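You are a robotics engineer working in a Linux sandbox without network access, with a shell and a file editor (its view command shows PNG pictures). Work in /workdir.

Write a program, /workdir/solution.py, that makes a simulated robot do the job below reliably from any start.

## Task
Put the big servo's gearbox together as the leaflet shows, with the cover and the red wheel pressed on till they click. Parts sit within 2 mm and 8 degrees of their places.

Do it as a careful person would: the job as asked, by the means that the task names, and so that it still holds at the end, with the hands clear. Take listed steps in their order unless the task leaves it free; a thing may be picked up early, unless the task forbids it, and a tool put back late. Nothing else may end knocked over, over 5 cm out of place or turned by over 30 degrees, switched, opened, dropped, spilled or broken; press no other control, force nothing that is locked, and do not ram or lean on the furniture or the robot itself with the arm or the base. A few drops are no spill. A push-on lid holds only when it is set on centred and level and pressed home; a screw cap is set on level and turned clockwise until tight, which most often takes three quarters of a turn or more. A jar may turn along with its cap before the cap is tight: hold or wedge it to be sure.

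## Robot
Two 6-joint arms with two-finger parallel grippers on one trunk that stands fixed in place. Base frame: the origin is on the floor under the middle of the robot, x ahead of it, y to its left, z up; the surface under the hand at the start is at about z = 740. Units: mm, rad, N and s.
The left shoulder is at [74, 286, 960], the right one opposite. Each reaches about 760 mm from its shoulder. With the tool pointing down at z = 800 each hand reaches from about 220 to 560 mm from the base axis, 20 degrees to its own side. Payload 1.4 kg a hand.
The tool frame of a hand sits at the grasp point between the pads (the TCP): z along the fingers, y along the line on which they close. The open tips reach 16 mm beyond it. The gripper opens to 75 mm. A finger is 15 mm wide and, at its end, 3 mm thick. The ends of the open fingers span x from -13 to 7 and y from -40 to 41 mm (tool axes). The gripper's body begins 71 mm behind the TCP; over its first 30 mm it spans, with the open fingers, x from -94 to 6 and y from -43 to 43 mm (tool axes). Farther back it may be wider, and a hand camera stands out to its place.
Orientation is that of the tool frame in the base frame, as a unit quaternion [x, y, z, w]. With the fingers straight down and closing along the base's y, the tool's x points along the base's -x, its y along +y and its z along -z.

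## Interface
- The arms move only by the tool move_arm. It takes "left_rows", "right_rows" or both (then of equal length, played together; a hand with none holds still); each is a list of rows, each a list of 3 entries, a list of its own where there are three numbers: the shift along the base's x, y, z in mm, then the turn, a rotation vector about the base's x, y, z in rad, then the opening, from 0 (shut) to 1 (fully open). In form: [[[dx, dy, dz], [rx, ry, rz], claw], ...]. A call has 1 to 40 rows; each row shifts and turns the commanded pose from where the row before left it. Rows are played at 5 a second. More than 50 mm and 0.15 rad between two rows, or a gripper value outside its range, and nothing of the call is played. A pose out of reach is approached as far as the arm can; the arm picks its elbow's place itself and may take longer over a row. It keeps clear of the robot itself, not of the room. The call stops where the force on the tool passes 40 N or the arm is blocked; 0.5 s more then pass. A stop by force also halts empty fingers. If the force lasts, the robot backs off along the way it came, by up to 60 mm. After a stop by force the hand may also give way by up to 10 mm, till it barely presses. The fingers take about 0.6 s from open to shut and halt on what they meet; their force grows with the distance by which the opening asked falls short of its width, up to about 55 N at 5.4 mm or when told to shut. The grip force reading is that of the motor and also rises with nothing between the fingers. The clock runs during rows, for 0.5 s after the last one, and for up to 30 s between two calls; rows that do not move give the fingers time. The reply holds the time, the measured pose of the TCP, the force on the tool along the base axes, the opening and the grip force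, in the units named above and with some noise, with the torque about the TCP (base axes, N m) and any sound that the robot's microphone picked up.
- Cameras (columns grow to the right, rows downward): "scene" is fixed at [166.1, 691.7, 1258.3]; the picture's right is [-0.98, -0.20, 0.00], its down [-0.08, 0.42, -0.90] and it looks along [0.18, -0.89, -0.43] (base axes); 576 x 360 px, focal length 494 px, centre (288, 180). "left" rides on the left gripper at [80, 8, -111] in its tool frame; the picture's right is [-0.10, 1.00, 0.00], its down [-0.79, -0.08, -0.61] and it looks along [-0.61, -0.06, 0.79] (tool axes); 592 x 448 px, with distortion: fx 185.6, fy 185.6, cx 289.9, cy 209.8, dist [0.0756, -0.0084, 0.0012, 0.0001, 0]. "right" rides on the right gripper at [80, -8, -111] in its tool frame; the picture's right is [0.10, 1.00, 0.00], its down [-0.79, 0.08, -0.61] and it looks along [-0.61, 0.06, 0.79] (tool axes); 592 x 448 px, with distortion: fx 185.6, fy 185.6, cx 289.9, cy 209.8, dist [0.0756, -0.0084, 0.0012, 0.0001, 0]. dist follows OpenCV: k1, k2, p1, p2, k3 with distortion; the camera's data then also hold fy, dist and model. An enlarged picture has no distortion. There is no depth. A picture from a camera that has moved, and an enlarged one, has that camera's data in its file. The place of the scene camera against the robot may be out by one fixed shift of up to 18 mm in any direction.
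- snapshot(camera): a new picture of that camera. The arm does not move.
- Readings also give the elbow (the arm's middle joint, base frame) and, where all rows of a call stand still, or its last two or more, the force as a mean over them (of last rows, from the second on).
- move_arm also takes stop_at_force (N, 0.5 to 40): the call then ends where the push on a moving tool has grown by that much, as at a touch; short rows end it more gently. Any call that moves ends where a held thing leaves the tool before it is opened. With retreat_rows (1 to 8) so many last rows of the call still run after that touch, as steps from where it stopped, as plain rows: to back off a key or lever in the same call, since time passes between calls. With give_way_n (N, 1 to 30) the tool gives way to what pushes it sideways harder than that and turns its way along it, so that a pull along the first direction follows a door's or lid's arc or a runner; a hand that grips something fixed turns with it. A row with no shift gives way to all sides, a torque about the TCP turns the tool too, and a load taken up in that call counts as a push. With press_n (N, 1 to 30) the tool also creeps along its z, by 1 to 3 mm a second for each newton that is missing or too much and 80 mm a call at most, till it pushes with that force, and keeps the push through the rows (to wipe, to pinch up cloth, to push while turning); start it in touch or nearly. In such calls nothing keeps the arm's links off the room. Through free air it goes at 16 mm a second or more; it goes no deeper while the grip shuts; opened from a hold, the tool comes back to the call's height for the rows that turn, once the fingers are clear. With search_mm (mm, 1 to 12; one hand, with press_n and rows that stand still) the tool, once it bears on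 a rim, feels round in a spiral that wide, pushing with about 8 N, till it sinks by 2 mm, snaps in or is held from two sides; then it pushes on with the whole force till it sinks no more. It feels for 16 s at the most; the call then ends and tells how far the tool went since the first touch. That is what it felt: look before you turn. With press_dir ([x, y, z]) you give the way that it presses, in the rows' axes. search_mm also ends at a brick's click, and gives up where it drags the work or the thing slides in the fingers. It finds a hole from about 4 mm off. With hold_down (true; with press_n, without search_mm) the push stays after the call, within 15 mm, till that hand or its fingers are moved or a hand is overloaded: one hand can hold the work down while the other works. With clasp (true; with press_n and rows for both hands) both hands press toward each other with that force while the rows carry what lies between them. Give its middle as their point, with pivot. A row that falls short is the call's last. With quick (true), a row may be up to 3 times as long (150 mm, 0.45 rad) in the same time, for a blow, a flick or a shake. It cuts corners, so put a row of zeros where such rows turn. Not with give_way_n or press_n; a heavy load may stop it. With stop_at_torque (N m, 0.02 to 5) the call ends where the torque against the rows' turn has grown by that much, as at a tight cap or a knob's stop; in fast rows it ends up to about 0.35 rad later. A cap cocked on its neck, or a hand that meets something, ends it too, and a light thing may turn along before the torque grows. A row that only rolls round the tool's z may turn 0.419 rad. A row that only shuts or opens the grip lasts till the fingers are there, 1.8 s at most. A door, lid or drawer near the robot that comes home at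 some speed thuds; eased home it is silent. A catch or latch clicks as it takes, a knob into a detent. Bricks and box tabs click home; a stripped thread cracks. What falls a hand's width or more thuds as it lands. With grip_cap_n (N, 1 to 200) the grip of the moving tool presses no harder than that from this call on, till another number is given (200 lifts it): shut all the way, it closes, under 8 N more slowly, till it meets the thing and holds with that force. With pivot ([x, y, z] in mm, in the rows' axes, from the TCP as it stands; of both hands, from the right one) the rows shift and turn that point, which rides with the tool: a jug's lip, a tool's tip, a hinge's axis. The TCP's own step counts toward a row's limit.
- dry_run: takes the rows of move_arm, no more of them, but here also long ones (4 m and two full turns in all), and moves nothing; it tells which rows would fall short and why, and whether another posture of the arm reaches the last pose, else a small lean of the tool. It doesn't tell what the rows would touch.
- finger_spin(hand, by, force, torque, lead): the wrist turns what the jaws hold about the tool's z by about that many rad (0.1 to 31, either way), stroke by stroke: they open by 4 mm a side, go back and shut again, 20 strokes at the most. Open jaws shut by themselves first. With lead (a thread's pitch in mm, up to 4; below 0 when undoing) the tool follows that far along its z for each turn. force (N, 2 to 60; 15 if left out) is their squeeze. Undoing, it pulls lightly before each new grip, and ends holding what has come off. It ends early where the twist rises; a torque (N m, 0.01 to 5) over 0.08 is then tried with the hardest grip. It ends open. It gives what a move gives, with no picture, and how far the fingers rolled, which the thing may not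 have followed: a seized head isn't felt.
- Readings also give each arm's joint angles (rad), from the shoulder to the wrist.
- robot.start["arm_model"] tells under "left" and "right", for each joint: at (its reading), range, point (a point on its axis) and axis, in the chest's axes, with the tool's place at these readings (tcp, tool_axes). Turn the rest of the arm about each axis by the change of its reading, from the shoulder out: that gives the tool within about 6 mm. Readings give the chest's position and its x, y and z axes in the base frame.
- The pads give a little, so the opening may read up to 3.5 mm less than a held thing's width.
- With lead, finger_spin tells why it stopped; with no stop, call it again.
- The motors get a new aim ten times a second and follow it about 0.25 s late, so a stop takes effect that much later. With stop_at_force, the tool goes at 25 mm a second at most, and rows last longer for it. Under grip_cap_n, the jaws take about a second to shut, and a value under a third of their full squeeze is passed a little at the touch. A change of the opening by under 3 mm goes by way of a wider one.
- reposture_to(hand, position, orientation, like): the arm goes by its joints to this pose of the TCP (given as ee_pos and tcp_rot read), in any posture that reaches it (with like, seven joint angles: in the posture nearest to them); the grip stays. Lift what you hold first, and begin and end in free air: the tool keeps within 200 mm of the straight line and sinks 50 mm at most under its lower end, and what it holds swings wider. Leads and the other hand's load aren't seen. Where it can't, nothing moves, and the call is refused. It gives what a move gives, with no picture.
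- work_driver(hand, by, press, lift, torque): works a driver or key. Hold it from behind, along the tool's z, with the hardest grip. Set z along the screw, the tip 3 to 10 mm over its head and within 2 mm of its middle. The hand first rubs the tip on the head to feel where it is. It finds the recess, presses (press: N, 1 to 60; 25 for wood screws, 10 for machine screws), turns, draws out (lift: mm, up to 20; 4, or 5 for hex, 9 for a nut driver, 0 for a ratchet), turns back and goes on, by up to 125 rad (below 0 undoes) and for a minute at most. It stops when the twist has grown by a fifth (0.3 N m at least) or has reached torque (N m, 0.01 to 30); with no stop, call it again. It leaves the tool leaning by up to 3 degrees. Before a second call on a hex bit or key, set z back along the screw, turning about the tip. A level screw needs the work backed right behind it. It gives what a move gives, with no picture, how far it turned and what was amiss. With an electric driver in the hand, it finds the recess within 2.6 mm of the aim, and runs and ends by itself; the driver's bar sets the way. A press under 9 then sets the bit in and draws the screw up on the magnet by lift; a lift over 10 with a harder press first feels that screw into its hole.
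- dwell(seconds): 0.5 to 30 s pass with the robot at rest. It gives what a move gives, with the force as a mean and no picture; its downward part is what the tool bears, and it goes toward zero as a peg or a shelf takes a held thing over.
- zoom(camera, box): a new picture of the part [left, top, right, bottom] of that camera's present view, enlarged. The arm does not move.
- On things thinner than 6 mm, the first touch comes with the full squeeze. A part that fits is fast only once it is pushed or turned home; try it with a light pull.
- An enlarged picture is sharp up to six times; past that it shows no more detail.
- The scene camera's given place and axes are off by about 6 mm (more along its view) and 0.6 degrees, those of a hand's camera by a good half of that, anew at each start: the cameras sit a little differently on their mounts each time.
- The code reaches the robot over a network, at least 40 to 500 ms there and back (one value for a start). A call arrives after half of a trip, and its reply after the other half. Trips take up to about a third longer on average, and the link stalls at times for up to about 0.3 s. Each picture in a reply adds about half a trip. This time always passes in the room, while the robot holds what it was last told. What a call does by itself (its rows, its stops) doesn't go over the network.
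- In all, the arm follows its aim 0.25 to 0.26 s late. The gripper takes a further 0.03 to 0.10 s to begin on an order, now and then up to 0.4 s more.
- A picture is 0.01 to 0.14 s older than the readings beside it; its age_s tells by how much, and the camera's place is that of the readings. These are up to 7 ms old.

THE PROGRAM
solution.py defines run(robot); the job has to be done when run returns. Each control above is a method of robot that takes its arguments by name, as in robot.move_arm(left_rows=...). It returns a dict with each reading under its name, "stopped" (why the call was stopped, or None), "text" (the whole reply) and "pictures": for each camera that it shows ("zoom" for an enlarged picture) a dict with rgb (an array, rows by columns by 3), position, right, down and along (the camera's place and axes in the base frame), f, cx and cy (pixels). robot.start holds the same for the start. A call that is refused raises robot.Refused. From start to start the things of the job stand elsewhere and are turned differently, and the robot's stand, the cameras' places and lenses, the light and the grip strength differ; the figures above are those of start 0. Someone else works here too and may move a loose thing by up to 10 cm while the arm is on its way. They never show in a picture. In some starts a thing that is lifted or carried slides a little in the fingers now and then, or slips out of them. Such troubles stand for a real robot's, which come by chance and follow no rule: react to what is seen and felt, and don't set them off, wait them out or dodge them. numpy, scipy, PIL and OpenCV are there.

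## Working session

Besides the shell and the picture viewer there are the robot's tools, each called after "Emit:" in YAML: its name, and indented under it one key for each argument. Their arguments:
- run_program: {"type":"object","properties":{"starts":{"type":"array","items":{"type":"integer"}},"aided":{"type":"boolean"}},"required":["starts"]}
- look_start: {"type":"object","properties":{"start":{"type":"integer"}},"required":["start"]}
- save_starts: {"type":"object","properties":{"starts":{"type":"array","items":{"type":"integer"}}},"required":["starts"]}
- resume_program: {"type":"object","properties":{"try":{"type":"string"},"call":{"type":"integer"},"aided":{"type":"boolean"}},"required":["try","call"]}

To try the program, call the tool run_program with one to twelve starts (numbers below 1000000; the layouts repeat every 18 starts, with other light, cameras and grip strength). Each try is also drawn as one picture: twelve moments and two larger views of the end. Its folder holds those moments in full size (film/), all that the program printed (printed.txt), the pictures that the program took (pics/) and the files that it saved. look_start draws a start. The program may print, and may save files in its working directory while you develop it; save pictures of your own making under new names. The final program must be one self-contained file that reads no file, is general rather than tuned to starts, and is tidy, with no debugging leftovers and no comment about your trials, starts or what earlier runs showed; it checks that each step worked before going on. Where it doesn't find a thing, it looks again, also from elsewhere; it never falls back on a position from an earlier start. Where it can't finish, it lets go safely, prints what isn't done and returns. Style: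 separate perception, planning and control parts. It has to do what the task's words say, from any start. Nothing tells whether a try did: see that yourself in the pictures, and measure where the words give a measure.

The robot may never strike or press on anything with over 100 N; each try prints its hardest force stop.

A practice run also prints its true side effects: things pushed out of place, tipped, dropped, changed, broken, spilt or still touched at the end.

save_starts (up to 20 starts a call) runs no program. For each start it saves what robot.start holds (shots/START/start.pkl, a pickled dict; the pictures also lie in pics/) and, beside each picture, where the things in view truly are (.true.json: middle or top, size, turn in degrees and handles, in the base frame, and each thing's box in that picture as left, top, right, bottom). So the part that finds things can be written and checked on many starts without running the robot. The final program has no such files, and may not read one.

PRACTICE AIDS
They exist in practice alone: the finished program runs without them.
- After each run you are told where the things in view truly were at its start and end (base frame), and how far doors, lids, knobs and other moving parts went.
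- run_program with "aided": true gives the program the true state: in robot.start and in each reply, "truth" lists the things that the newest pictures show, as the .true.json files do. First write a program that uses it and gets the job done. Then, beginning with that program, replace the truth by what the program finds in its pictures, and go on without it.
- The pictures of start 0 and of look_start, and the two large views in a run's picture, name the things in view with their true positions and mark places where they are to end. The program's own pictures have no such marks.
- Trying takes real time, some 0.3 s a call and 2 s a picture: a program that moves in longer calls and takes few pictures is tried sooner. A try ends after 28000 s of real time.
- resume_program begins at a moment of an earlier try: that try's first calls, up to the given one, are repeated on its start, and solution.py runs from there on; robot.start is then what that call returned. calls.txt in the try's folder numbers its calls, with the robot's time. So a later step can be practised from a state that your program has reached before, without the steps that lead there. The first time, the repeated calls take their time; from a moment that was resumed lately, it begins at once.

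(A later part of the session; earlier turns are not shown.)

```bash
cd /workdir && cat src/f_arm.py src/d_kinematics.py
```

```text
# ======================================================================================
# Control: one arm with its gripper
# ======================================================================================

FULL_OPENING = 75.0
DOWN = np.diag([-1.0, 1.0, -1.0])
WAIST, SHOULDER, ELBOW, WRIST_PITCH, WRIST_YAW, WRIST_ROLL = range(6)


def hand_pose(position, yaw, pitch=0.0):
    """Fingers down, with the wrist on the side that yaw points to. pitch swings the tips toward the camera."""
    return pose(position, rot_matrix([0, 0, yaw]) @ rot_matrix([0, pitch, 0]) @ DOWN)


def hand_yaw(tool):
    return yaw_of(tool @ pose(rotation=DOWN))


class Unreachable(Exception):
    pass


class Arm:
    """Moves an arm in the calibrated frame.

    Each joint is a spring between its aim and its angle, held by friction. trail has, for either
    direction, how far the aim is ahead of a sliding joint; it is learnt as the arm moves.
    """

    STIFFNESS = 1000.0 * np.array([80, 80, 80, 10, 10, 10])
    FRICTION = np.array([0.006, 0.027, 0.019, 0.015, 0.013, 0.017])
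    BREAKAWAY = np.array([0.012, 0.040, 0.030, 0.015, 0.015, 0.022])

    def __init__(self, robot, side, calibration):
        self.robot, self.side, self.calibration = robot, side, calibration
        self.chain, self.sign = calibration.chains[side], 1 if side == "left" else -1
        self.aim, self.aim_unsure = self.chain.home.copy(), False
        self.trail = np.array([-self.FRICTION, self.FRICTION])
        self.opening = FULL_OPENING
        self.heard = ""
        self.note(robot.start)
        self.rest = self.joints

    def note(self, reply):
        rough = np.array(reply[self.side + "_joint angles"])[JOINTS]
        self.joints = self.chain.blend(tool_reading(reply, self.side), rough)
        self.width = reply[self.side + "_grip_width"]
        self.force = np.array(reply.get(self.side + "_mean force", reply[self.side + "_wrist_force"]), float)
        self.heard += str(reply.get("heard", ""))
        self.reply = reply

    @property
    def tool(self):
        return self.calibration.tool(self.side, self.joints)

    @property
    def camera(self):
        return self.calibration.camera(self.side, self.joints)

    def heading(self, point):
        """The direction from the shoulder to a point."""
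        return np.arctan2(point[1] - self.chain.points[0, 1], point[0] - self.chain.points[0, 0])

    def jacobian(self, point):
        return self.chain.jacobian(self.joints + self.calibration.zeros(self.side), point)[1]

    def lead(self, direction):
        """How far the aim has to be ahead of joints that slide in the given direction (-1 to 1 each)."""
        return self.trail.mean(0) + np.asarray(direction) * (self.trail[1] - self.trail[0]) / 2

    def joints_for(self, target, near=None):
        """The joint readings at which the tool is at target, or None."""
        zeros = self.calibration.zeros(self.side)
        if near is None:
            near = self.natural(target)
        joints = self.chain.solve(target, near + zeros)
        return None if joints is None or self.chain.margin(joints - zeros) < 0.04 else joints - zeros

    def natural(self, target):
        """Elbow-up joint angles that face target, with the wrist turned to its yaw."""
        reach = target[:3, 3] - self.chain.points[0]
        home = self.chain.tool[:3, 3] - self.chain.points[0]
        swing = wrap(np.arctan2(reach[1], reach[0]) - np.arctan2(home[1], home[0]))
        roll = yaw_of(target) - yaw_of(self.chain.tool) - swing
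        joints = np.array([self.chain.home[0] + swing * np.sign(self.chain.axes[0, 2]), 0.7, 1.4, 1.0, np.pi / 2, 0])
        joints[5] = wrap(self.chain.home[5] + roll * np.sign(self.chain.axes[5, 2]))
        return joints

    def goal_for(self, target):
        goal = self.joints_for(target)
        if goal is None:
            raise Unreachable(f"the {self.side} arm cannot reach {target[:3, 3].round()}")
        return goal

    def within_reach(self, target):
        """The target, with the fingers leaning away from the shoulder as far as it takes to reach it."""
        across = unit(np.cross(target[:3, 3] - self.chain.points[0], [0, 0, 1]))
        for lean in np.arange(0, 0.9, 0.05):
            leaning = pose(target[:3, 3], rot_matrix(across * lean) @ target[:3, :3])
            joints = self.joints_for(leaning)
            if joints is not None and self.chain.margin(joints) > 0.1:
                return leaning
        return target

    def play(self, path, opening=None, **options):
        """Commands the joint angles of path, one row each, or more where a row would be too long."""
        self.opening = self.opening if opening is None else float(np.clip(opening, 0, FULL_OPENING))
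        aims = [self.aim]
        for aim in np.clip(path, self.chain.range[:, 0] + 0.002, self.chain.range[:, 1] - 0.002):
            step = offset(self.chain.forward(aims[-1]), self.chain.forward(aim))
            count = int(max(np.linalg.norm(step[:3]) / 46, np.linalg.norm(step[3:]) / 0.14)) + 1
            aims += list(np.linspace(aims[-1], aim, count + 1)[1:])
        for first in range(0, len(aims) - 1, 40):
            poses = [self.chain.forward(aim) for aim in aims[first:first + 41]]
            rows = [[(b[:3, 3] - a[:3, 3]).tolist(), rot_vector(b[:3, :3] @ a[:3, :3].T).tolist(), self.opening / FULL_OPENING]
                    for a, b in zip(poses, poses[1:])]
            self.note(self.robot.move_arm(**{self.side + "_rows": rows}, **options))
            self.aim = aims[first + len(rows)]
            if self.reply["stopped"]:
                self.aim, self.rest, self.aim_unsure = self.joints + self.lead(0), self.joints, True
                break
        return self.reply

    def line(self, start, goal, step):
        """Joint angles that take the tool along a straight line, easing in and out."""
        a, b = self.chain.forward(start), self.chain.forward(goal)
        shift, sweep = b[:3, 3] - a[:3, 3], np.abs(goal - start)
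        count = int(max(np.linalg.norm(shift) / step, sweep[WAIST] / 0.12, np.linalg.norm(offset(a, b)[3:]) / 0.125)) + 3
        speeds = np.minimum(np.minimum(np.arange(count) + 1, np.arange(count, 0, -1)), 3.0)
        path = []
        for share in np.cumsum(speeds) / speeds.sum():
            near = start + share * (goal - start)
            joints = self.chain.solve(pose(a[:3, 3] + share * shift, self.chain.forward(near)[:3, :3]), near)
            path.append(near if joints is None or self.chain.margin(joints) < 0.02 else joints)
        return path

    def go(self, *targets, opening=None, step=40.0, free=True):
        """Takes the tool through the targets in straight lines, with the aim led ahead by the friction."""
        path, start = [], self.joints
        for target in targets:
            line = self.line(start, self.goal_for(target), step)
            travel = line[-1] - ([start] + line)[len(line) // 2 - 1]
            lead = self.lead(np.sign(travel) * (np.abs(travel) > 0.003))
            path += [joints + lead for joints in [start] + line]
            start = line[-1]
        self.play(path, opening)
        self.rest = self.joints
        if free and not self.reply["stopped"]:
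            self._learn(np.sign(travel) * (np.abs(travel) > 0.012))

    def _learn(self, direction):
        """Puts the surplus lead of joints that have slid freely down to their friction or, after a stop, to the aim."""
        surplus = (self.aim - self.joints - self.lead(direction)) * (direction != 0)
        if self.aim_unsure or (np.abs(surplus).max() > 0.05 and np.linalg.norm(self.force) < 12):
            self.aim, self.aim_unsure = self.aim - surplus, not direction[[WAIST, SHOULDER, ELBOW]].all()
        else:
            self.trail += 0.3 * np.clip(surplus, -0.015, 0.015) * np.array([direction < 0, direction > 0])

    def grip(self, opening, rows=5, **options):
        """Moves the fingers while the joints rest in the middle of their friction."""
        return self.play([self.rest + self.lead(0)] * rows, opening, **options)

    def turns_for(self, point, shift, yaw=0.0):
        """The turns of shoulder and wrist that shift a point of the hand and turn it about the vertical."""
        used = [SHOULDER, WRIST_PITCH, WRIST_YAW, WRIST_ROLL]
        turns = np.zeros(6)
        turns[used] = np.linalg.solve(self.jacobian(point)[np.ix_([0, 1, 2, 5], used)], np.r_[shift, yaw])
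        return turns

    def creep(self, turns, enough):
        """Turns joints by less than they would jump when they break loose, with pulses that grow till they move."""
        goal, boost = self.joints + turns, np.zeros(6)
        for _ in range(6):
            before = self.joints
            left = (goal - before) * (turns != 0)
            way = np.sign(left) * (np.abs(left) > enough)
            if not way.any():
                break
            aim = self.rest + self.lead(0)
            self.play([aim + way * (self.BREAKAWAY + boost + 1.5 * np.minimum(np.abs(left), 0.015)), aim])
            self.rest = np.where(way, self.joints, self.rest)
            progress = (self.joints - before) * way
            boost += np.where(progress < 0.3 * np.abs(left), 0.003, 0) * np.abs(way)
            boost[progress > np.abs(left)] = 0

    def ease(self, turns):
        """Slides joints by a little. If the hand is blocked, it pushes with a few newtons at most."""
        aim = np.where(turns, self.joints, self.rest) + self.lead(np.sign(turns)) + turns
        self.play([(self.aim + aim) / 2, aim])
        self.rest = np.where(turns, self.joints, self.rest)

    def lower(self, point, depth):
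        """Eases a point of the hand straight down."""
        self.ease(self.turns_for(point, [0, 0, -depth]) * np.isin(range(6), [SHOULDER, WRIST_PITCH]))

    def touch_down(self, point, depth):
        """Lowers a point of the hand in small steps until it comes to rest on something, by depth at most."""
        for _ in range(int(depth / 4)):
            before = self.tool[2, 3]
            self.lower(point, 4.5)
            if before - self.tool[2, 3] < 1:
                break

    def push(self, point, force, rows=3):
        """Presses a point of the hand down with force. Each joint is wound up by its share, so the hand stays put."""
        wind_up = self.jacobian(point)[:3].T @ [0, 0, -force] / self.STIFFNESS
        aim = self.rest + wind_up + self.lead(np.eye(6)[SHOULDER])
        return self.play(list(np.linspace(self.aim, aim, rows + 1)[1:]) + [aim] * 2)

    def wiggle(self, point, force, shove, angles):
        """Shoves a point of the hand to and fro along each of the angles while it bears down with force."""
        wind_up = self.jacobian(point)[:3].T / self.STIFFNESS[:, None]
        middle = self.rest + wind_up @ [0, 0, -force] + self.lead(np.eye(6)[SHOULDER])
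        path = [middle]
        for angle in angles:
            swing = wind_up @ [shove * np.cos(angle), shove * np.sin(angle), 0]
            path += [middle + share * swing for share in (0.6, 1, 1, 0, -0.6, -1, -1, 0)]
        return self.play(path + [middle])


# ======================================================================================
# Perception: where the hands and their cameras truly are
# ======================================================================================

SIDES = ("left", "right")
JOINTS = [0, 1, 3, 4, 5, 6]


class Chain:
    """The six joints of one arm."""

    def __init__(self, start, side):
        model = start["arm_model"][side]
        chest = pose(start["chest position"], Rotation.from_matrix(np.array(start["chest axes"], float).T).as_matrix())
        self.home = np.array(model["at"])[JOINTS]
        self.range = np.array(model["range"])[JOINTS]
        self.points = apply(chest, np.array(model["point"])[JOINTS])
        self.axes = unit(np.array(model["axis"])[JOINTS] @ chest[:3, :3].T)
        self.tool = chest @ pose(model["tcp"], Rotation.from_matrix(np.array(model["tool_axes"]).T).as_matrix())

    def links(self, joints):
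        """The tool's pose, and a point on each joint's axis with that axis."""
        frame, points, axes = np.eye(4), [], []
        for point, axis, turn in zip(self.points, self.axes, joints - self.home):
            points.append(apply(frame, point))
            axes.append(frame[:3, :3] @ axis)
            rotation = rot_matrix(axis * turn)
            frame = frame @ pose(point - rotation @ point, rotation)
        return frame @ self.tool, np.array(points), np.array(axes)

    def forward(self, joints):
        return self.links(joints)[0]

    def jacobian(self, joints, point=None):
        """The tool's pose, and the shift of a point on it with its turn, in base axes, per rad of each joint."""
        tool, points, axes = self.links(joints)
        point = tool[:3, 3] if point is None else point
        return tool, np.vstack([np.cross(axes, point - points).T, axes.T])

    def solve(self, target, joints):
        """The joint angles for a tool pose, found from the given ones, or None if it is out of reach."""
        joints = np.array(joints, float)
        scale = np.array([1, 1, 1, 200, 200, 200])
        for _ in range(30):
            tool, jacobian = self.jacobian(joints)
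            miss = np.r_[target[:3, 3] - tool[:3, 3], rot_vector(target[:3, :3] @ tool[:3, :3].T)] * scale
            if np.abs(miss).max() < 0.01:
                return joints
            jacobian *= scale[:, None]
            step = np.linalg.solve(jacobian.T @ jacobian + np.eye(6), jacobian.T @ miss)
            joints += step * min(1, 0.4 / np.abs(step).max())
        return None

    def blend(self, reading, joints):
        """The joint angles that agree best with a reading of the tool's pose and the coarser one of the joints."""
        tool, jacobian = self.jacobian(joints)
        trust = 1 / np.array([0.1] * 3 + [0.001] * 3)
        miss = np.r_[reading[:3, 3] - tool[:3, 3], rot_vector(reading[:3, :3] @ tool[:3, :3].T)] * trust
        jacobian *= trust[:, None]
        return joints + np.linalg.solve(jacobian.T @ jacobian + np.eye(6) / 0.001 ** 2, jacobian.T @ miss)

    def margin(self, joints):
        """How far the joints are from their nearest stop."""
        return min((joints - self.range[:, 0]).min(), (self.range[:, 1] - joints).min())


def tool_reading(reply, side):
    return pose(reply[side + "_ee_pos"], Rotation.from_quat(reply[side + "_tcp_rot"]).as_matrix())


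class Calibration:
    """Estimates each joint's zero error, each camera's mount and the servo's place from all sightings."""

    SPREAD = np.r_[[0.05] * 6, [3.0] * 3, [0.007] * 3]
    ARM_NOISE = np.diag(np.square([0.7, 0.7, 0.7, 0.004, 0.004, 0.004]))
    FINGER_NOISE = np.diag(np.square([0.2, 0.2, 0.2, 0.003, 0.003, 0.003]))

    def __init__(self, start):
        self.chains = {side: Chain(start, side) for side in SIDES}
        self.given_mounts = {side: inverse(tool_reading(start, side)) @ Picture(start["pictures"][side]).camera for side in SIDES}
        self.errors = {side: np.zeros(12) for side in SIDES}
        self.servo = None
        self.sightings = []

    def zeros(self, side):
        return self.errors[side][:6]

    def mount(self, side):
        return nudged(self.given_mounts[side], self.errors[side][6:])

    def tool(self, side, joints):
        return self.chains[side].forward(joints + self.zeros(side))

    def camera(self, side, joints):
        return self.tool(side, joints) @ self.mount(side)

    def add(self, side, joints, fit, of_servo):
        """Takes in a sighting of the servo or of the hand's own fingers."""
        noise = np.linalg.inv(fit.weight + np.diag([1e-2] * 3 + [1e2] * 3)) + (self.ARM_NOISE if of_servo else self.FINGER_NOISE)
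        self.sightings.append((side, joints, fit.place, np.linalg.inv(noise), of_servo))
        if of_servo and self.servo is None:
            seen = self.camera(side, joints) @ fit.place
            self.servo = upright([seen[0, 3], seen[1, 3], BENCH], yaw_of(seen))
        for _ in range(3):
            self._improve()

    def _improve(self):
        values = np.r_[self.errors["left"], self.errors["right"], 0, 0, 0 if self.servo is None else self.servo[2, 3] - BENCH, 0]
        normal = np.diag(1 / np.square(np.r_[self.SPREAD, self.SPREAD, 100, 100, 1.0, 1]))
        pull = -normal @ values
        for side, joints, place, weight, of_servo in self.sightings:
            first = 12 * SIDES.index(side)
            jacobian = np.zeros((6, 28))
            turn = place[:3, :3].T
            jacobian[:3, first + 6:first + 12] = turn @ np.c_[np.eye(3), np.cross(np.eye(3), place[:3, 3]).T]
            jacobian[3:, first + 9:first + 12] = turn
            if of_servo:
                seen = self.camera(side, joints) @ place
                arm = self.chains[side].jacobian(joints + self.zeros(side), seen[:3, 3])[1]
                jacobian[:, first:first + 6] = np.vstack([seen[:3, :3].T @ arm[:3], seen[:3, :3].T @ arm[3:]])
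                jacobian[[0, 1, 2, 5], [24, 25, 26, 27]] = -1
                miss = offset(seen, self.servo)
            else:
                miss = offset(self.mount(side) @ place, np.eye(4))
            weight = weight / (1 + miss @ weight @ miss / 40)
            normal += jacobian.T @ weight @ jacobian
            pull += jacobian.T @ weight @ miss
        step = np.linalg.solve(normal, pull)
        self.errors = {"left": self.errors["left"] + step[:12], "right": self.errors["right"] + step[12:24]}
        if self.servo is not None:
            self.servo = nudged(self.servo, np.r_[step[24:27], 0, 0, step[27]])
```

```bash
cd /workdir && cat src/i_fitter.py src/j_job.py
```

```text
# ======================================================================================
# Control: putting a held part into its seat
# ======================================================================================

class Stuck(Exception):
    pass


class Fitter:
    """Lowers a held part onto the servo by eye, and presses it home if it snaps."""

    TOLERANCE = 0.6
    OFFSETS = [(0, 0), (0, 0), (1, 0), (-1, 0), (0, 1), (0, -1)]

    def __init__(self, arm, part, watch, yaw):
        self.arm, self.part, self.watch, self.yaw = arm, part, watch, yaw

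    @property
    def height(self):
        return self.watch.relative[2, 3]

    def tool_for(self, height):
        """The tool pose that holds the part level over its seat."""
        above = self.watch.servo @ pose([self.part.x, 0, height])
        if self.part.round:
            turn = wrap(self.yaw - hand_yaw(above @ inverse(self.watch.in_hand)))
            above = above @ upright(0, turn - wrap(turn, self.part.model.period))
        return above @ inverse(self.watch.in_hand)

    def approach(self):
        self.arm.go(self.arm.within_reach(self.tool_for(self.part.touch + 30)))
        self.watch.look()
        self.arm.go(self.tool_for(self.part.touch + 12), step=12)
        self.watch.look()

    def _correction(self, shift):
        """The joint turns that take the part to its gate, and how many mm each of them makes."""
        here = self.watch.place[:3, 3]
        goal = apply(self.watch.servo, [self.part.x + shift[0], shift[1], min(self.part.gate, self.height)])
        turns = self.arm.turns_for(here, goal - here, 0 if self.part.round else -yaw_of(self.watch.relative))
        lever = np.linalg.norm(self.arm.jacobian(here)[:3], axis=0)
        lever[WRIST_ROLL] = 1e-6 if self.part.round else 30
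        return turns, lever

    def enter(self, shift):
        """Steers the part over its gate and lowers it. True once it has passed."""
        self.arm.go(self.tool_for(self.part.touch + 4), step=6, free=False)
        self.watch.look()
        blocked = 0
        for _ in range(14):
            before = self.height
            if before < self.part.gate - 2.5:
                return True
            turns, lever = self._correction(shift)
            off = np.abs(turns * lever)[WRIST_PITCH:]
            if blocked == 2 or off.max() > 6 or before > self.part.touch + 15:
                break
            if off.max() > self.TOLERANCE:
                turns *= np.abs(turns * lever) > self.TOLERANCE / 2
                turns[SHOULDER] = -0.004 * (before < self.part.touch + 0.5)
                self.arm.creep(turns, self.TOLERANCE / 2 / lever)
                self.watch.look()
            else:
                self.arm.ease(np.eye(6)[SHOULDER] * (turns[SHOULDER] + 0.010))
                self.watch.look()
                blocked += before - self.height < 0.7
        return False

    def sink(self):
        """Slides the part down its guide, rocking it where it catches. True once it rests on its seat."""
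        shoves = [4, 6, 7, 8, 8]
        for _ in range(12):
            before, point = self.height, self.watch.place[:3, 3]
            if before < self.part.home + (3.5 if self.part.snaps else 1.5):
                return True
            self.arm.lower(point, min(before - self.part.home + 1, 6))
            self.watch.look()
            if before - self.height < 0.7:
                if not shoves:
                    break
                self.arm.wiggle(point, 2.0, shoves.pop(0), len(shoves) * 0.6 + np.array([0, np.pi / 2]))
                self.watch.look()
        return False

    def press(self):
        """Presses harder and harder until the part is heard to snap in."""
        for force in (10, 18, 23, 27, 30, 33, 36):
            snapped_before = self.snapped
            self.arm.push(self.watch.place[:3, 3], force, 2)
            if snapped_before:
                break
        self.arm.push(self.watch.place[:3, 3], 0, 2)
        return self.snapped

    @property
    def snapped(self):
        return "snap" in self.arm.heard or "click" in self.arm.heard

    def fit(self):
        self.approach()
        self.arm.heard = ""
        for shift in self.OFFSETS:
            if self.enter(shift) and self.sink() and (not self.part.snaps or self.press()):
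                return
            self.arm.go(pose([0, 0, self.part.touch + 10 - self.height]) @ self.arm.tool, step=6, free=False)
            self.watch.look(afresh=True)
        raise Stuck(f"the {self.part.name} does not go into its seat")


# ======================================================================================
# Control: the job
# ======================================================================================

class Job:
    PARKING = (260, 400, 980)
    STATIONS = [((295, 170, 1010), 0.0, -0.25), ((400, 200, 960), -0.7, -0.15), ((260, 180, 950), 0.0, 0.1),
                ((330, 260, 980), 0.2, -0.25)]
    TRAVEL = BENCH + 100
    ATTEMPTS = 10

    def __init__(self, robot):
        self.calibration = Calibration(robot.start)
        self.eyes = Eyes(robot, self.calibration)
        self.arms = [Arm(robot, side, self.calibration) for side in SIDES]
        self.planner = Planner(self.arms, self.calibration)
        self.fitted, self.places, self.views, self.parked = [], {}, [], set()
        self.assembly = SERVO

    @property
    def fixtures(self):
        return [] if self.calibration.servo is None else [(self.assembly, self.calibration.servo)]

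    # ---- getting about

    def rise(self, arm, height=TRAVEL + FINGERTIP + 10):
        if arm.tool[2, 3] < height - 3:
            arm.go(arm.within_reach(pose([0, 0, height - arm.tool[2, 3]]) @ arm.tool), step=25)

    def park(self, arm):
        if arm not in self.parked:
            self.rise(arm)
            position = np.multiply(self.PARKING, [1, arm.sign, 1])
            arm.go(hand_pose(position, arm.heading(position)))
            self.parked.add(arm)

    def call_up(self, arm):
        """Gets the other arm out of the way."""
        for other in self.arms:
            if other is not arm:
                self.park(other)
        self.parked.discard(arm)

    # ---- finding things

    def survey(self, station):
        """Looks at the bench from above with both hands."""
        position, yaw, pitch = station
        for arm in sorted(self.arms, key=lambda one: one.sign * one.tool[1, 3]):
            self.rise(arm)
            arm.go(arm.within_reach(hand_pose(np.multiply(position, [1, arm.sign, 1]), arm.sign * yaw, pitch)), opening=FULL_OPENING)
        self.parked.clear()
        self.views = [self.eyes.ahead(arm) for arm in self.arms]

    def find_servo(self):
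        for station in self.STATIONS:
            self.survey(station)
            for arm, wide in zip(self.arms, self.views):
                guess = search([wide], SERVO)
                if guess is not None:
                    view = self.eyes.close(arm, corners_of(SERVO, guess), 20)
                    fit = servo_sighting(view, guess)
                    if fit is not None:
                        self.calibration.add(arm.side, view.joints, fit, True)
            if self.calibration.servo is not None:
                return
        raise Lost("the servo is not found")

    def calibrate(self, arm):
        """Looks at the servo from several sides, to learn where this hand truly is."""
        self.call_up(arm)
        knows_mount, sightings = False, 0
        for turn, height, pitch in ((0, 135, 0), (1, 115, 0), (-1, 110, 0), (0, 110, -0.35), (0.5, 150, -0.2), (-0.5, 130, -0.2)):
            above = self.calibration.servo[:3, 3] + [0, 0, height]
            outward = (above - arm.chain.points[0]) * [1, 1, 0]
            above -= unit(outward) * max(np.linalg.norm(outward) - 480, 0)
            arm.go(arm.within_reach(hand_pose(above, arm.heading(above) + turn, pitch)), opening=FULL_OPENING)
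            knows_mount = knows_mount or self.eyes.learn_mount(arm)
            slack = 12 if sightings else 35
            view = self.eyes.close(arm, corners_of(SERVO, self.calibration.servo), slack)
            sightings += self.eyes.learn_servo(view, slack)
            if knows_mount and sightings == 4:
                return
        if not knows_mount or sightings < 2:
            raise Lost(f"the {arm.side} camera does not make out the servo and its own fingers")

    def note_parts(self):
        for part in PARTS[len(self.fitted):]:
            self.places[part] = search(self.views, part.model, self.fixtures)

    def find(self, part):
        for station in self.STATIONS * 2:
            if self.places.get(part) is not None:
                break
            self.survey(station)
            self.note_parts()
        if self.places[part] is None:
            raise NotFound(f"the {part.name} is not found")
        return self.places[part]

    def look_around(self, arm, part):
        """Looks for a part that is not where it was, from where the hand is."""
        self.rise(arm)
        self.places[part] = search([self.eyes.wide(arm)], part.model, self.fixtures)

    def bare_spots(self, part):
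        self.survey(self.STATIONS[0])
        return bare_spots(self.views, self.fixtures, part.model.radius + 22)

    # ---- handling a part

    def look_at(self, arm, part, place, slack):
        view = self.eyes.close(arm, corners_of(part.model, place), slack + 6)
        seen = measure(view, part.model, place, self.fixtures, slack)
        if seen is None:
            raise Lost(f"the {part.name} is not where it was")
        self.places[part] = upright(seen[:3, 3], yaw_of(seen))
        return self.places[part]

    def pick(self, part, move):
        """Takes the part from the bench and returns the watch on it."""
        arm, place = move.arm, self.places[part]

        def over(height):
            return pose([0, 0, height]) @ grasp_pose(part, place, move.yaw, move.pitch)

        self.call_up(arm)
        self.rise(arm)
        arm.go(arm.within_reach(over(self.TRAVEL - BENCH)), arm.within_reach(over(50)), opening=part.opening)
        place = self.look_at(arm, part, place, 22)
        arm.go(over(14), step=15)
        place = self.look_at(arm, part, place, 7)
        for _ in range(4):
            arm.go(over(0), step=8, free=False)
            place = self.look_at(arm, part, place, 4)
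            miss = arm.tool[:3, 3] - over(0)[:3, 3]
            along, across = np.abs(rot_matrix([0, 0, -move.yaw]) @ miss)[:2]
            if along < 3 and across < 2.5 and -1.3 < miss[2] < 1.8:
                break
        arm.grip(0, 6)
        if not part.held_at(arm.width):
            raise Lost(f"the fingers have missed the {part.name}")
        in_hand = inverse(arm.tool) @ place
        in_hand[1, 3] = 0
        self.places[part] = None
        watch = Watch(self.eyes, arm, part.model, in_hand, self.assembly)
        self.rise(arm, self.TRAVEL + arm.tool[2, 3] - BENCH)
        watch.look_at_part()
        return watch

    def let_go(self, arm, part):
        """Opens the fingers and draws them straight up."""
        arm.grip(min(part.width + 9, part.opening))
        arm.go(arm.within_reach(pose([0, 0, 40]) @ arm.tool), step=12)

    def put_down(self, part, watch, spot, yaw):
        arm = watch.arm
        if part.round:
            spot = spot @ upright(0, yaw - hand_yaw(spot @ inverse(watch.in_hand)))
        tool = spot @ inverse(watch.in_hand)
        self.rise(arm, self.TRAVEL + tool[2, 3] - BENCH)
        arm.go(arm.within_reach(pose([0, 0, self.TRAVEL - BENCH]) @ tool), pose([0, 0, 12]) @ tool, step=30)
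        arm.touch_down(watch.place[:3, 3], 20)
        self.places[part] = upright(watch.place[:3, 3], yaw_of(watch.place))
        self.let_go(arm, part)

    def seated(self, arm, part):
        """Looks whether the part sits in its seat."""
        servo = self.calibration.servo
        view = self.eyes.close(arm, apply(servo, Watch.BODY), 25)
        fit = view.fit(self.assembly, [servo], [(part.model, servo @ part.seat)], (3, 3, 3, 0.005, 0.005, 0.02), 8, 0.7)
        servo = view.camera @ fit.place if fit.share > 0.5 else servo
        place = measure(view, part.model, servo @ part.seat, [(self.assembly, servo)], 4)
        if place is None:
            return False
        miss = inverse(servo @ part.seat) @ place
        return np.linalg.norm(miss[:2, 3]) < 2 and miss[2, 3] < 3 and tilt_of(miss) < 0.1

    def attempt(self, part):
        """Moves the part once. True if it has ended in its seat."""
        place = self.find(part)
        others = [(other.model, where) for other, where in self.places.items() if other is not part and where is not None]
        move = self.planner.plan(part, place, self.fixtures + others, lambda: self.bare_spots(part))
        arm, watch = move.arm, None
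        try:
            watch = self.pick(part, move)
            if move.spot is not None:
                self.put_down(part, watch, move.spot, move.final_yaw)
                return False
            Fitter(arm, part, watch, move.final_yaw).fit()
            self.let_go(arm, part)
            if self.seated(arm, part):
                return True
            raise Lost(f"the {part.name} does not sit right")
        except (Lost, Stuck, Unreachable) as trouble:
            print(trouble)
            if watch is not None and arm.opening == 0 and part.held_at(arm.width):
                self.put_down(part, watch, upright([*place[:2, 3], BENCH], yaw_of(place)), move.yaw)
            else:
                arm.grip(part.opening, 3)
                self.look_around(arm, part)
            return False

    def do(self):
        self.find_servo()
        for arm in sorted(self.arms, key=lambda one: -one.sign * self.calibration.servo[1, 3]):
            self.calibrate(arm)
        self.note_parts()
        for part in PARTS:
            if not any(self.attempt(part) for _ in range(self.ATTEMPTS)):
                raise Stuck(f"the {part.name} could not be fitted")
            self.fitted.append(part)
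            self.assembly = assembled(self.fitted)

    def finish(self):
        for arm in self.arms:
            self.park(arm)


def run(robot):
    job = Job(robot)
    try:
        job.do()
        print("The gearbox is together.")
    except (Lost, NotFound, Stuck, Unreachable) as trouble:
        print(f"Stopped: {trouble}. Not fitted: {', '.join(part.name for part in PARTS if part not in job.fitted)}.")
    job.finish()
```

```bash
cd /workdir && cat src/b_tracker.py src/e_eyes.py
```

```text
# ======================================================================================
# Perception: fitting the outline of a model to an enlarged picture
# ======================================================================================

CHANNELS = {"light": (1 / 3, 1 / 3, 1 / 3), "blue": (-1, 0, 1), "brass": (0.6, 0.4, -1), "red": (1, -0.5, -0.5)}
LIGHTER = {("screw", "plate"), ("ring", "cover"), ("nylon", "bench"), ("nylon", "plate"), ("nylon", "case")}
DARKER = {("plate", "bench"), ("cover", "bench"), ("cover", "deck"), ("cover", "nylon"), ("finger", "bench"),
          ("pin", "deck"), ("hole", "ring"), ("bore", "nylon")}
CHANNEL_NAMES = list(CHANNELS)


def contrast(inside, outside):
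    """The channel and the sign of the step between two materials, or None if it is unreliable."""
    if outside == "finger":
        return None
    if (inside, outside) == ("hole", "red"):
        return CHANNEL_NAMES.index("red"), -1
    for colour in ("blue", "red", "brass"):
        if (inside == colour) != (outside == colour):
            return CHANNEL_NAMES.index(colour), 1 if inside == colour else -1
    if (inside, outside) in LIGHTER:
        return 0, 1
    return (0, -1) if (inside, outside) in DARKER else None


class Picture:
    """A picture with its lens. camera is the pose that the robot reports for it."""

    def __init__(self, data):
        self.rgb = np.asarray(data["rgb"], np.float32)
        self.size = np.array(self.rgb.shape[1::-1])
        self.focal = float(data["f"])
        self.centre = np.array([data["cx"], data["cy"]]) - 0.5
        self.distortion = np.array(data.get("dist", np.zeros(5)), float)
        axes = np.array([data["right"], data["down"], data["along"]]).T
        self.camera = pose(data["position"], Rotation.from_matrix(axes).as_matrix())
        self._planes = {}

    def project(self, points):
        """The pixels of points that are given in the camera's axes."""
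        flat = points[..., :2] / np.maximum(points[..., 2:], 1e-3)
        if self.distortion.any():
            r2 = np.minimum(np.sum(flat ** 2, -1, keepdims=True), 5.0)
            flat = flat * (1 + self.distortion[0] * r2 + self.distortion[1] * r2 ** 2)
        return flat * self.focal + self.centre

    def plane(self, channel, blur=0.8):
        if (channel, blur) not in self._planes:
            mixed = self.rgb @ np.array(CHANNELS[CHANNEL_NAMES[channel]], np.float32)
            self._planes[channel, blur] = cv2.GaussianBlur(mixed, (0, 0), blur)
        return self._planes[channel, blur]

    def slope(self, channel, blur, border):
        """The direction of the channel's gradient, fading where it is weak, with a border of zeros."""
        if (channel, blur, border) not in self._planes:
            plane = self.plane(channel, blur)
            slope = np.array([cv2.Sobel(plane, -1, 1, 0), cv2.Sobel(plane, -1, 0, 1)]) / 8
            slope /= np.sqrt(np.sum(slope ** 2, 0) + (7 / blur) ** 2)
            self._planes[channel, blur, border] = np.pad(slope, ((0, 0), (border, border), (border, border)))
        return self._planes[channel, blur, border]

    def sample(self, channel, pixels, blur=0.8):
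        pixels = np.asarray(pixels, np.float32)
        return cv2.remap(self.plane(channel, blur), pixels[..., 0], pixels[..., 1], cv2.INTER_CUBIC,
                         borderMode=cv2.BORDER_REPLICATE)


class Edges:
    """The outline points of a model that a picture should show, with the contrast due at each."""

    def __init__(self, picture, solids, place, others=(), spacing=1.5):
        self.picture = picture
        eye = inverse(place)[:3, 3]
        outlines = [solid.outline(eye, spacing) for solid in solids]
        points, outward = (np.vstack(part) for part in zip(*outlines))
        owner = np.repeat(np.arange(len(solids)), [len(p) for p, _ in outlines])
        bodies = [(solid, place) for solid in solids] + list(others)
        materials = [solid.material for solid, _ in bodies] + ["bench"]
        shifts = np.array([-0.1, -0.6, 0.1, 0.6, 1.6])
        rays = apply(place, (points + shifts[:, None, None] * outward).reshape(-1, 3))
        depth = [solid.hit(inverse(t)[:3, 3], rays @ t[:3, :3]) for solid, t in bodies]
        depth = np.array(depth + [np.full(len(rays), 1e6)]).reshape(len(materials), len(shifts), -1)
        toothed = np.array([isinstance(solid, Cog) for solid in solids])[owner]
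        depth[owner[toothed], :, toothed] = np.array([0.999, 0.999, np.inf, np.inf, np.inf])
        first = depth.argmin(0)
        near_finger = (np.array(materials)[first] == "finger") & (np.array(materials)[owner] != "finger")
        rule = np.zeros((len(points), 2), int)
        for k in np.flatnonzero((first[0] == owner) & ~near_finger.any(0)):
            inside, deeper, outside, farther = (materials[i] for i in first[:4, k])
            if toothed[k]:
                rule[k] = (0, 1) if first[1, k] == owner[k] and inside == "nylon" else (0, 0)
                rule[k] = (CHANNEL_NAMES.index("brass"), 1) if first[1, k] == owner[k] and inside == "brass" else rule[k]
            elif inside == deeper and contrast(inside, outside) == contrast(inside, farther):
                rule[k] = contrast(inside, outside) or (0, 0)
        pixels = picture.project(apply(place, points))
        keep = (rule[:, 1] != 0) & (pixels > 4).all(1) & (pixels < picture.size - 5).all(1)
        self.points, self.outward, self.owner, self.toothed = points[keep], outward[keep], owner[keep], toothed[keep]
        self.channel, self.sign = rule[keep].T

    def __len__(self):
        return len(self.points)

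    def seen(self, place):
        """The pixels of the points and the outward normals there."""
        pixels = self.picture.project(apply(place, self.points))
        return pixels, unit(self.picture.project(apply(place, self.points + 0.01 * self.outward)) - pixels)

    def search(self, place, reach, blur=0.8):
        """The strongest fitting step across each point: its pixel, the normal and its strength."""
        pixels, normals = self.seen(place)
        steps = np.arange(-reach - 1, reach + 1.01, 0.5)
        line = pixels[:, None] + normals[:, None] * steps[:, None]
        profile = np.zeros(line.shape[:2], np.float32)
        for channel in np.unique(self.channel):
            profile[self.channel == channel] = self.picture.sample(channel, line[self.channel == channel], blur)
        slope, steps = (profile[:, :-2] - profile[:, 2:]) * self.sign[:, None], steps[1:-1]
        row = np.arange(len(self))
        k = (slope * (1 - 0.4 * (steps / reach) ** 2))[:, 1:-1].argmax(1) + 1
        for _ in range(2):
            k = np.clip(k + (slope[row, k + 1] > slope[row, k]) - (slope[row, k - 1] > slope[row, k]), 1, len(steps) - 2)
        before, peak, after = slope[row, k - 1], slope[row, k], slope[row, k + 1]
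        at = steps[k] + 0.5 * np.clip(0.5 * (before - after) / np.minimum(before - 2 * peak + after, -1e-6), -1, 1)
        return pixels + normals * at[:, None], normals, np.where((peak >= before) & (peak >= after), peak, 0)

    def jacobian(self, place, normals):
        """How far each point moves along its normal for a nudge of the model."""
        q = apply(place, self.points)
        pull = np.c_[normals, -np.sum(normals * q[:, :2], 1) / q[:, 2]] * self.picture.focal / q[:, 2:]
        pull = pull @ place[:3, :3]
        return np.c_[pull, np.cross(self.points, pull)]

    def best_shift(self, place, reach, blur):
        """The model moved across the view to where its outline fits best, and the score there."""
        if len(self) < 12:
            return place, -1.0
        pixels, normals = self.seen(place)
        pixels = np.clip(pixels, 0, self.picture.size - 1)
        span = 2 * reach + 1
        score = np.zeros((span, span), np.float32)
        for channel in np.unique(self.channel):
            slope = self.picture.slope(channel, blur, reach)
            mine = self.channel == channel
            for (u, v), (a, b) in zip(pixels[mine].round().astype(int), normals[mine] * self.sign[mine, None]):
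                score -= a * slope[0, v:v + span, u:u + span] + b * slope[1, v:v + span, u:u + span]
        v, u = np.unravel_index(score.argmax(), score.shape)
        scale = apply(place, self.points)[:, 2].mean() / self.picture.focal
        return pose([(u - reach) * scale, (v - reach) * scale, 0]) @ place, score.max() / len(self)


class Fit:
    """A model's pose in the camera's axes, the share of its outline found there and its weight matrix."""

    def __init__(self, place, share=0.0, weight=None, count=0):
        self.place, self.share, self.count = place, share, count
        self.weight = np.zeros((6, 6)) if weight is None else weight


def refine(picture, solids, place, others, spread, reaches, anchor=None, blur=0.8, spacing=1.5):
    """Moves a model onto the nearest edges, held to the anchor pose by the given standard deviations."""
    anchor = place if anchor is None else anchor
    prior = np.diag(1 / np.square(spread))
    fit = Fit(place)
    for reach in reaches:
        edges = Edges(picture, solids, place, others, spacing)
        if len(edges) < 12:
            return Fit(place)
        target, normals, strength = edges.search(place, reach, blur)
        found = strength > 1.6 / blur
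        for round_ in range(4):
            miss = np.sum((target - picture.project(apply(place, edges.points))) * normals, 1)
            jacobian = edges.jacobian(place, normals)
            scale = max(reach / (2 + 1.5 * round_), 0.6)
            weighted = jacobian.T * found / (1 + (miss / scale) ** 2) ** 2 / (2 * scale) ** 2
            step = np.linalg.solve(weighted @ jacobian + prior, weighted @ miss + prior @ offset(place, anchor))
            place = nudged(place, step)
        fit = Fit(place, np.mean(found & (np.abs(miss) < 1.2)), weighted @ jacobian, len(edges))
    return fit


def match(picture, model, guesses, others, spread, slack, enough=0.85):
    """The best fit of a model near any of the guessed poses, which may be off by slack mm across the view."""
    scale = picture.focal / guesses[0][2, 3]
    reach = int(min(slack * scale + 2, 200))
    blur = max(model.grain * scale, 0.8)
    near = [int(np.ceil(share * blur + 1)) for share in (2.5, 1.8, 1.0)] + [2]
    far = [3 * near[0], 2 * near[0]] + near

    def shifted(place):
        return Edges(picture, model.solids, place, others, model.spacing).best_shift(place, reach, blur)

    def starts():
        first = shifted(guesses[0])
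        if first[1] > 0.45:
            yield first[0], near
        trials = [shifted(nudged(guess, [0, 0, 0, 0, 0, turn])) for guess in guesses for turn in model.turns]
        trials.sort(key=lambda trial: -trial[1])
        yield from [(trials[0][0], near), (trials[0][0], far)] + [(place, near) for place, _ in trials[1:4]]

    best = Fit(guesses[0])
    for place, reaches in starts():
        fit = refine(picture, model.solids, place, others, spread, reaches, spacing=model.spacing)
        best = fit if fit.share > best.share else best
        if best.share > enough:
            break
    return best


# ======================================================================================
# Perception: looking at things with the hand cameras
# ======================================================================================

class View:
    """One enlarged picture, with the arm's state at that moment."""

    def __init__(self, picture, side, joints, width, calibration):
        self.picture, self.side, self.joints, self.calibration = picture, side, joints, calibration
        self.fingers = fingers(width)

    @property
    def camera(self):
        return self.calibration.camera(self.side, self.joints)

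    @property
    def tool(self):
        return self.calibration.tool(self.side, self.joints)

    def fit(self, model, guesses, others, spread, slack, enough=0.85):
        """Matches a model near any of the guessed poses. others are (model, pose) pairs that may hide it."""
        into_camera = inverse(self.camera)
        hiding = self.fingers.at(into_camera @ self.tool)
        for other, place in others:
            hiding += other.at(into_camera @ place)
        return match(self.picture, model, [into_camera @ guess for guess in guesses], hiding, spread, slack, enough)

    def along_sight(self, place, depths):
        """The pose moved toward or away from the camera by each of depths."""
        ray = unit(place[:3, 3] - self.camera[:3, 3])
        return [pose(ray * depth) @ place for depth in depths]


class Eyes:
    def __init__(self, robot, calibration):
        self.robot, self.calibration = robot, calibration
        self.lenses = {side: Picture(robot.start["pictures"][side]) for side in SIDES}

    def _view(self, arm, data):
        picture = Picture(data)
        joints = arm.chain.solve(picture.camera @ inverse(self.calibration.given_mounts[arm.side]), arm.joints)
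        arm.joints = arm.joints if joints is None else joints
        return View(picture, arm.side, arm.joints, arm.width, self.calibration)

    def wide(self, arm):
        return self._view(arm, self.robot.snapshot(camera=arm.side)["pictures"][arm.side])

    def _zoom(self, arm, centre, half):
        box = np.r_[centre - half, centre + half].tolist()
        return self._view(arm, self.robot.zoom(camera=arm.side, box=box)["pictures"]["zoom"])

    def ahead(self, arm):
        """An enlarged picture of the part of the view that the fingers leave free."""
        size = self.lenses[arm.side].size
        return self._zoom(arm, size * [0.5, 0.27], size * 0.27)

    def close(self, arm, points, border=8.0):
        """An enlarged picture that holds the given points with a border of that many mm."""
        lens = self.lenses[arm.side]
        points = apply(inverse(arm.camera), np.atleast_2d(points))
        pixels = lens.project(points)
        extent = np.ptp(pixels, axis=0) + 2 * border * lens.focal / max(points[:, 2].mean(), 50)
        half = lens.size / 2 * np.clip((extent / lens.size).max(), 1 / 6, 0.8)
        return self._zoom(arm, np.clip((pixels.min(0) + pixels.max(0)) / 2 + 0.5, half, lens.size - half), half)

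    def learn_mount(self, arm):
        """Finds the camera's true place on the hand from the look of the open fingers."""
        corners = [[x, side * (arm.width / 2 + y), z] for side in (1, -1) for x, y, z in ((0, 3, FINGERTIP), (5, 10, -25))]
        view = self.close(arm, apply(arm.tool, corners))
        fit = match(view.picture, view.fingers, [inverse(self.calibration.mount(arm.side))], (), Calibration.SPREAD[[6, 7, 8, 9, 10, 11]], 12)
        if fit.share > 0.6:
            self.calibration.add(arm.side, view.joints, fit, False)
        return fit.share > 0.6

    def learn_servo(self, view, slack):
        """Improves the calibration with this view, if it shows the servo well."""
        fit = view.fit(SERVO, [self.calibration.servo], (), (10, 10, 10, 0.06, 0.06, 0.1), slack)
        good = fit.share > 0.7 and fit.count > 100
        if good:
            self.calibration.add(view.side, view.joints, fit, True)
        return good


def corners_of(model, place):
    points = np.vstack([solid.points for solid in model.solids])
    return apply(place, points[::2])


class Lost(Exception):
    """A thing is not where it was expected."""


class NotFound(Exception):
    """A thing is not seen from anywhere."""


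class Watch:
    """Follows a part in a hand, and the servo below it, through the camera of that hand."""

    FIRM = (0.08, 0.08, 0.08, 0.002, 0.002, 0.05)
    LOOSE = (3, 3, 3, 0.05, 0.05, 0.1)
    BODY = np.array([[x, y, z] for x in (-35, 35) for y in (-19, 19) for z in (24, 50)])

    def __init__(self, eyes, arm, model, in_hand, assembly):
        self.eyes, self.arm, self.model, self.assembly = eyes, arm, model, assembly
        self.in_hand = self.reference = in_hand
        self.servo = eyes.calibration.servo

    @property
    def place(self):
        return self.arm.tool @ self.in_hand

    @property
    def relative(self):
        """The part's pose in the servo's frame."""
        return inverse(self.servo) @ self.place

    def _follow_part(self, view, others, afresh):
        expected = view.tool @ self.reference
        if not afresh:
            fit = view.fit(self.model, [expected], others, self.FIRM, 1.5, 0.72)
            self.in_hand = inverse(view.tool) @ view.camera @ fit.place
            if fit.share > 0.66 and np.linalg.norm(offset(self.reference, self.in_hand)[:3]) < 0.8:
                return
        fit = view.fit(self.model, view.along_sight(expected, (0, 3, -3)), others, self.LOOSE, 8, 0.8)
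        if fit.share < 0.55:
            raise Lost(f"the {self.model.name} is not seen in the hand")
        self.in_hand = self.reference = inverse(view.tool) @ view.camera @ fit.place

    def look_at_part(self):
        self._follow_part(self.eyes.close(self.arm, corners_of(self.model, self.place), 12), (), True)

    def look(self, afresh=False):
        """Measures the part and the servo in one picture."""
        view = self.eyes.close(self.arm, np.vstack([corners_of(self.model, self.place), apply(self.servo, self.BODY)]), 4)
        self._follow_part(view, [(self.assembly, self.servo)], afresh)
        hiding = [(self.model, self.place)]
        level = upright(self.servo[:3, 3], yaw_of(self.servo))
        fit = view.fit(self.assembly, [level], hiding, (2, 2, 2, 0.005, 0.005, 0.02), 6, 0.7)
        if fit.share < 0.5:
            raise Lost("the servo is not seen under the hand")
        self.servo = view.camera @ fit.place
        return self.relative
```

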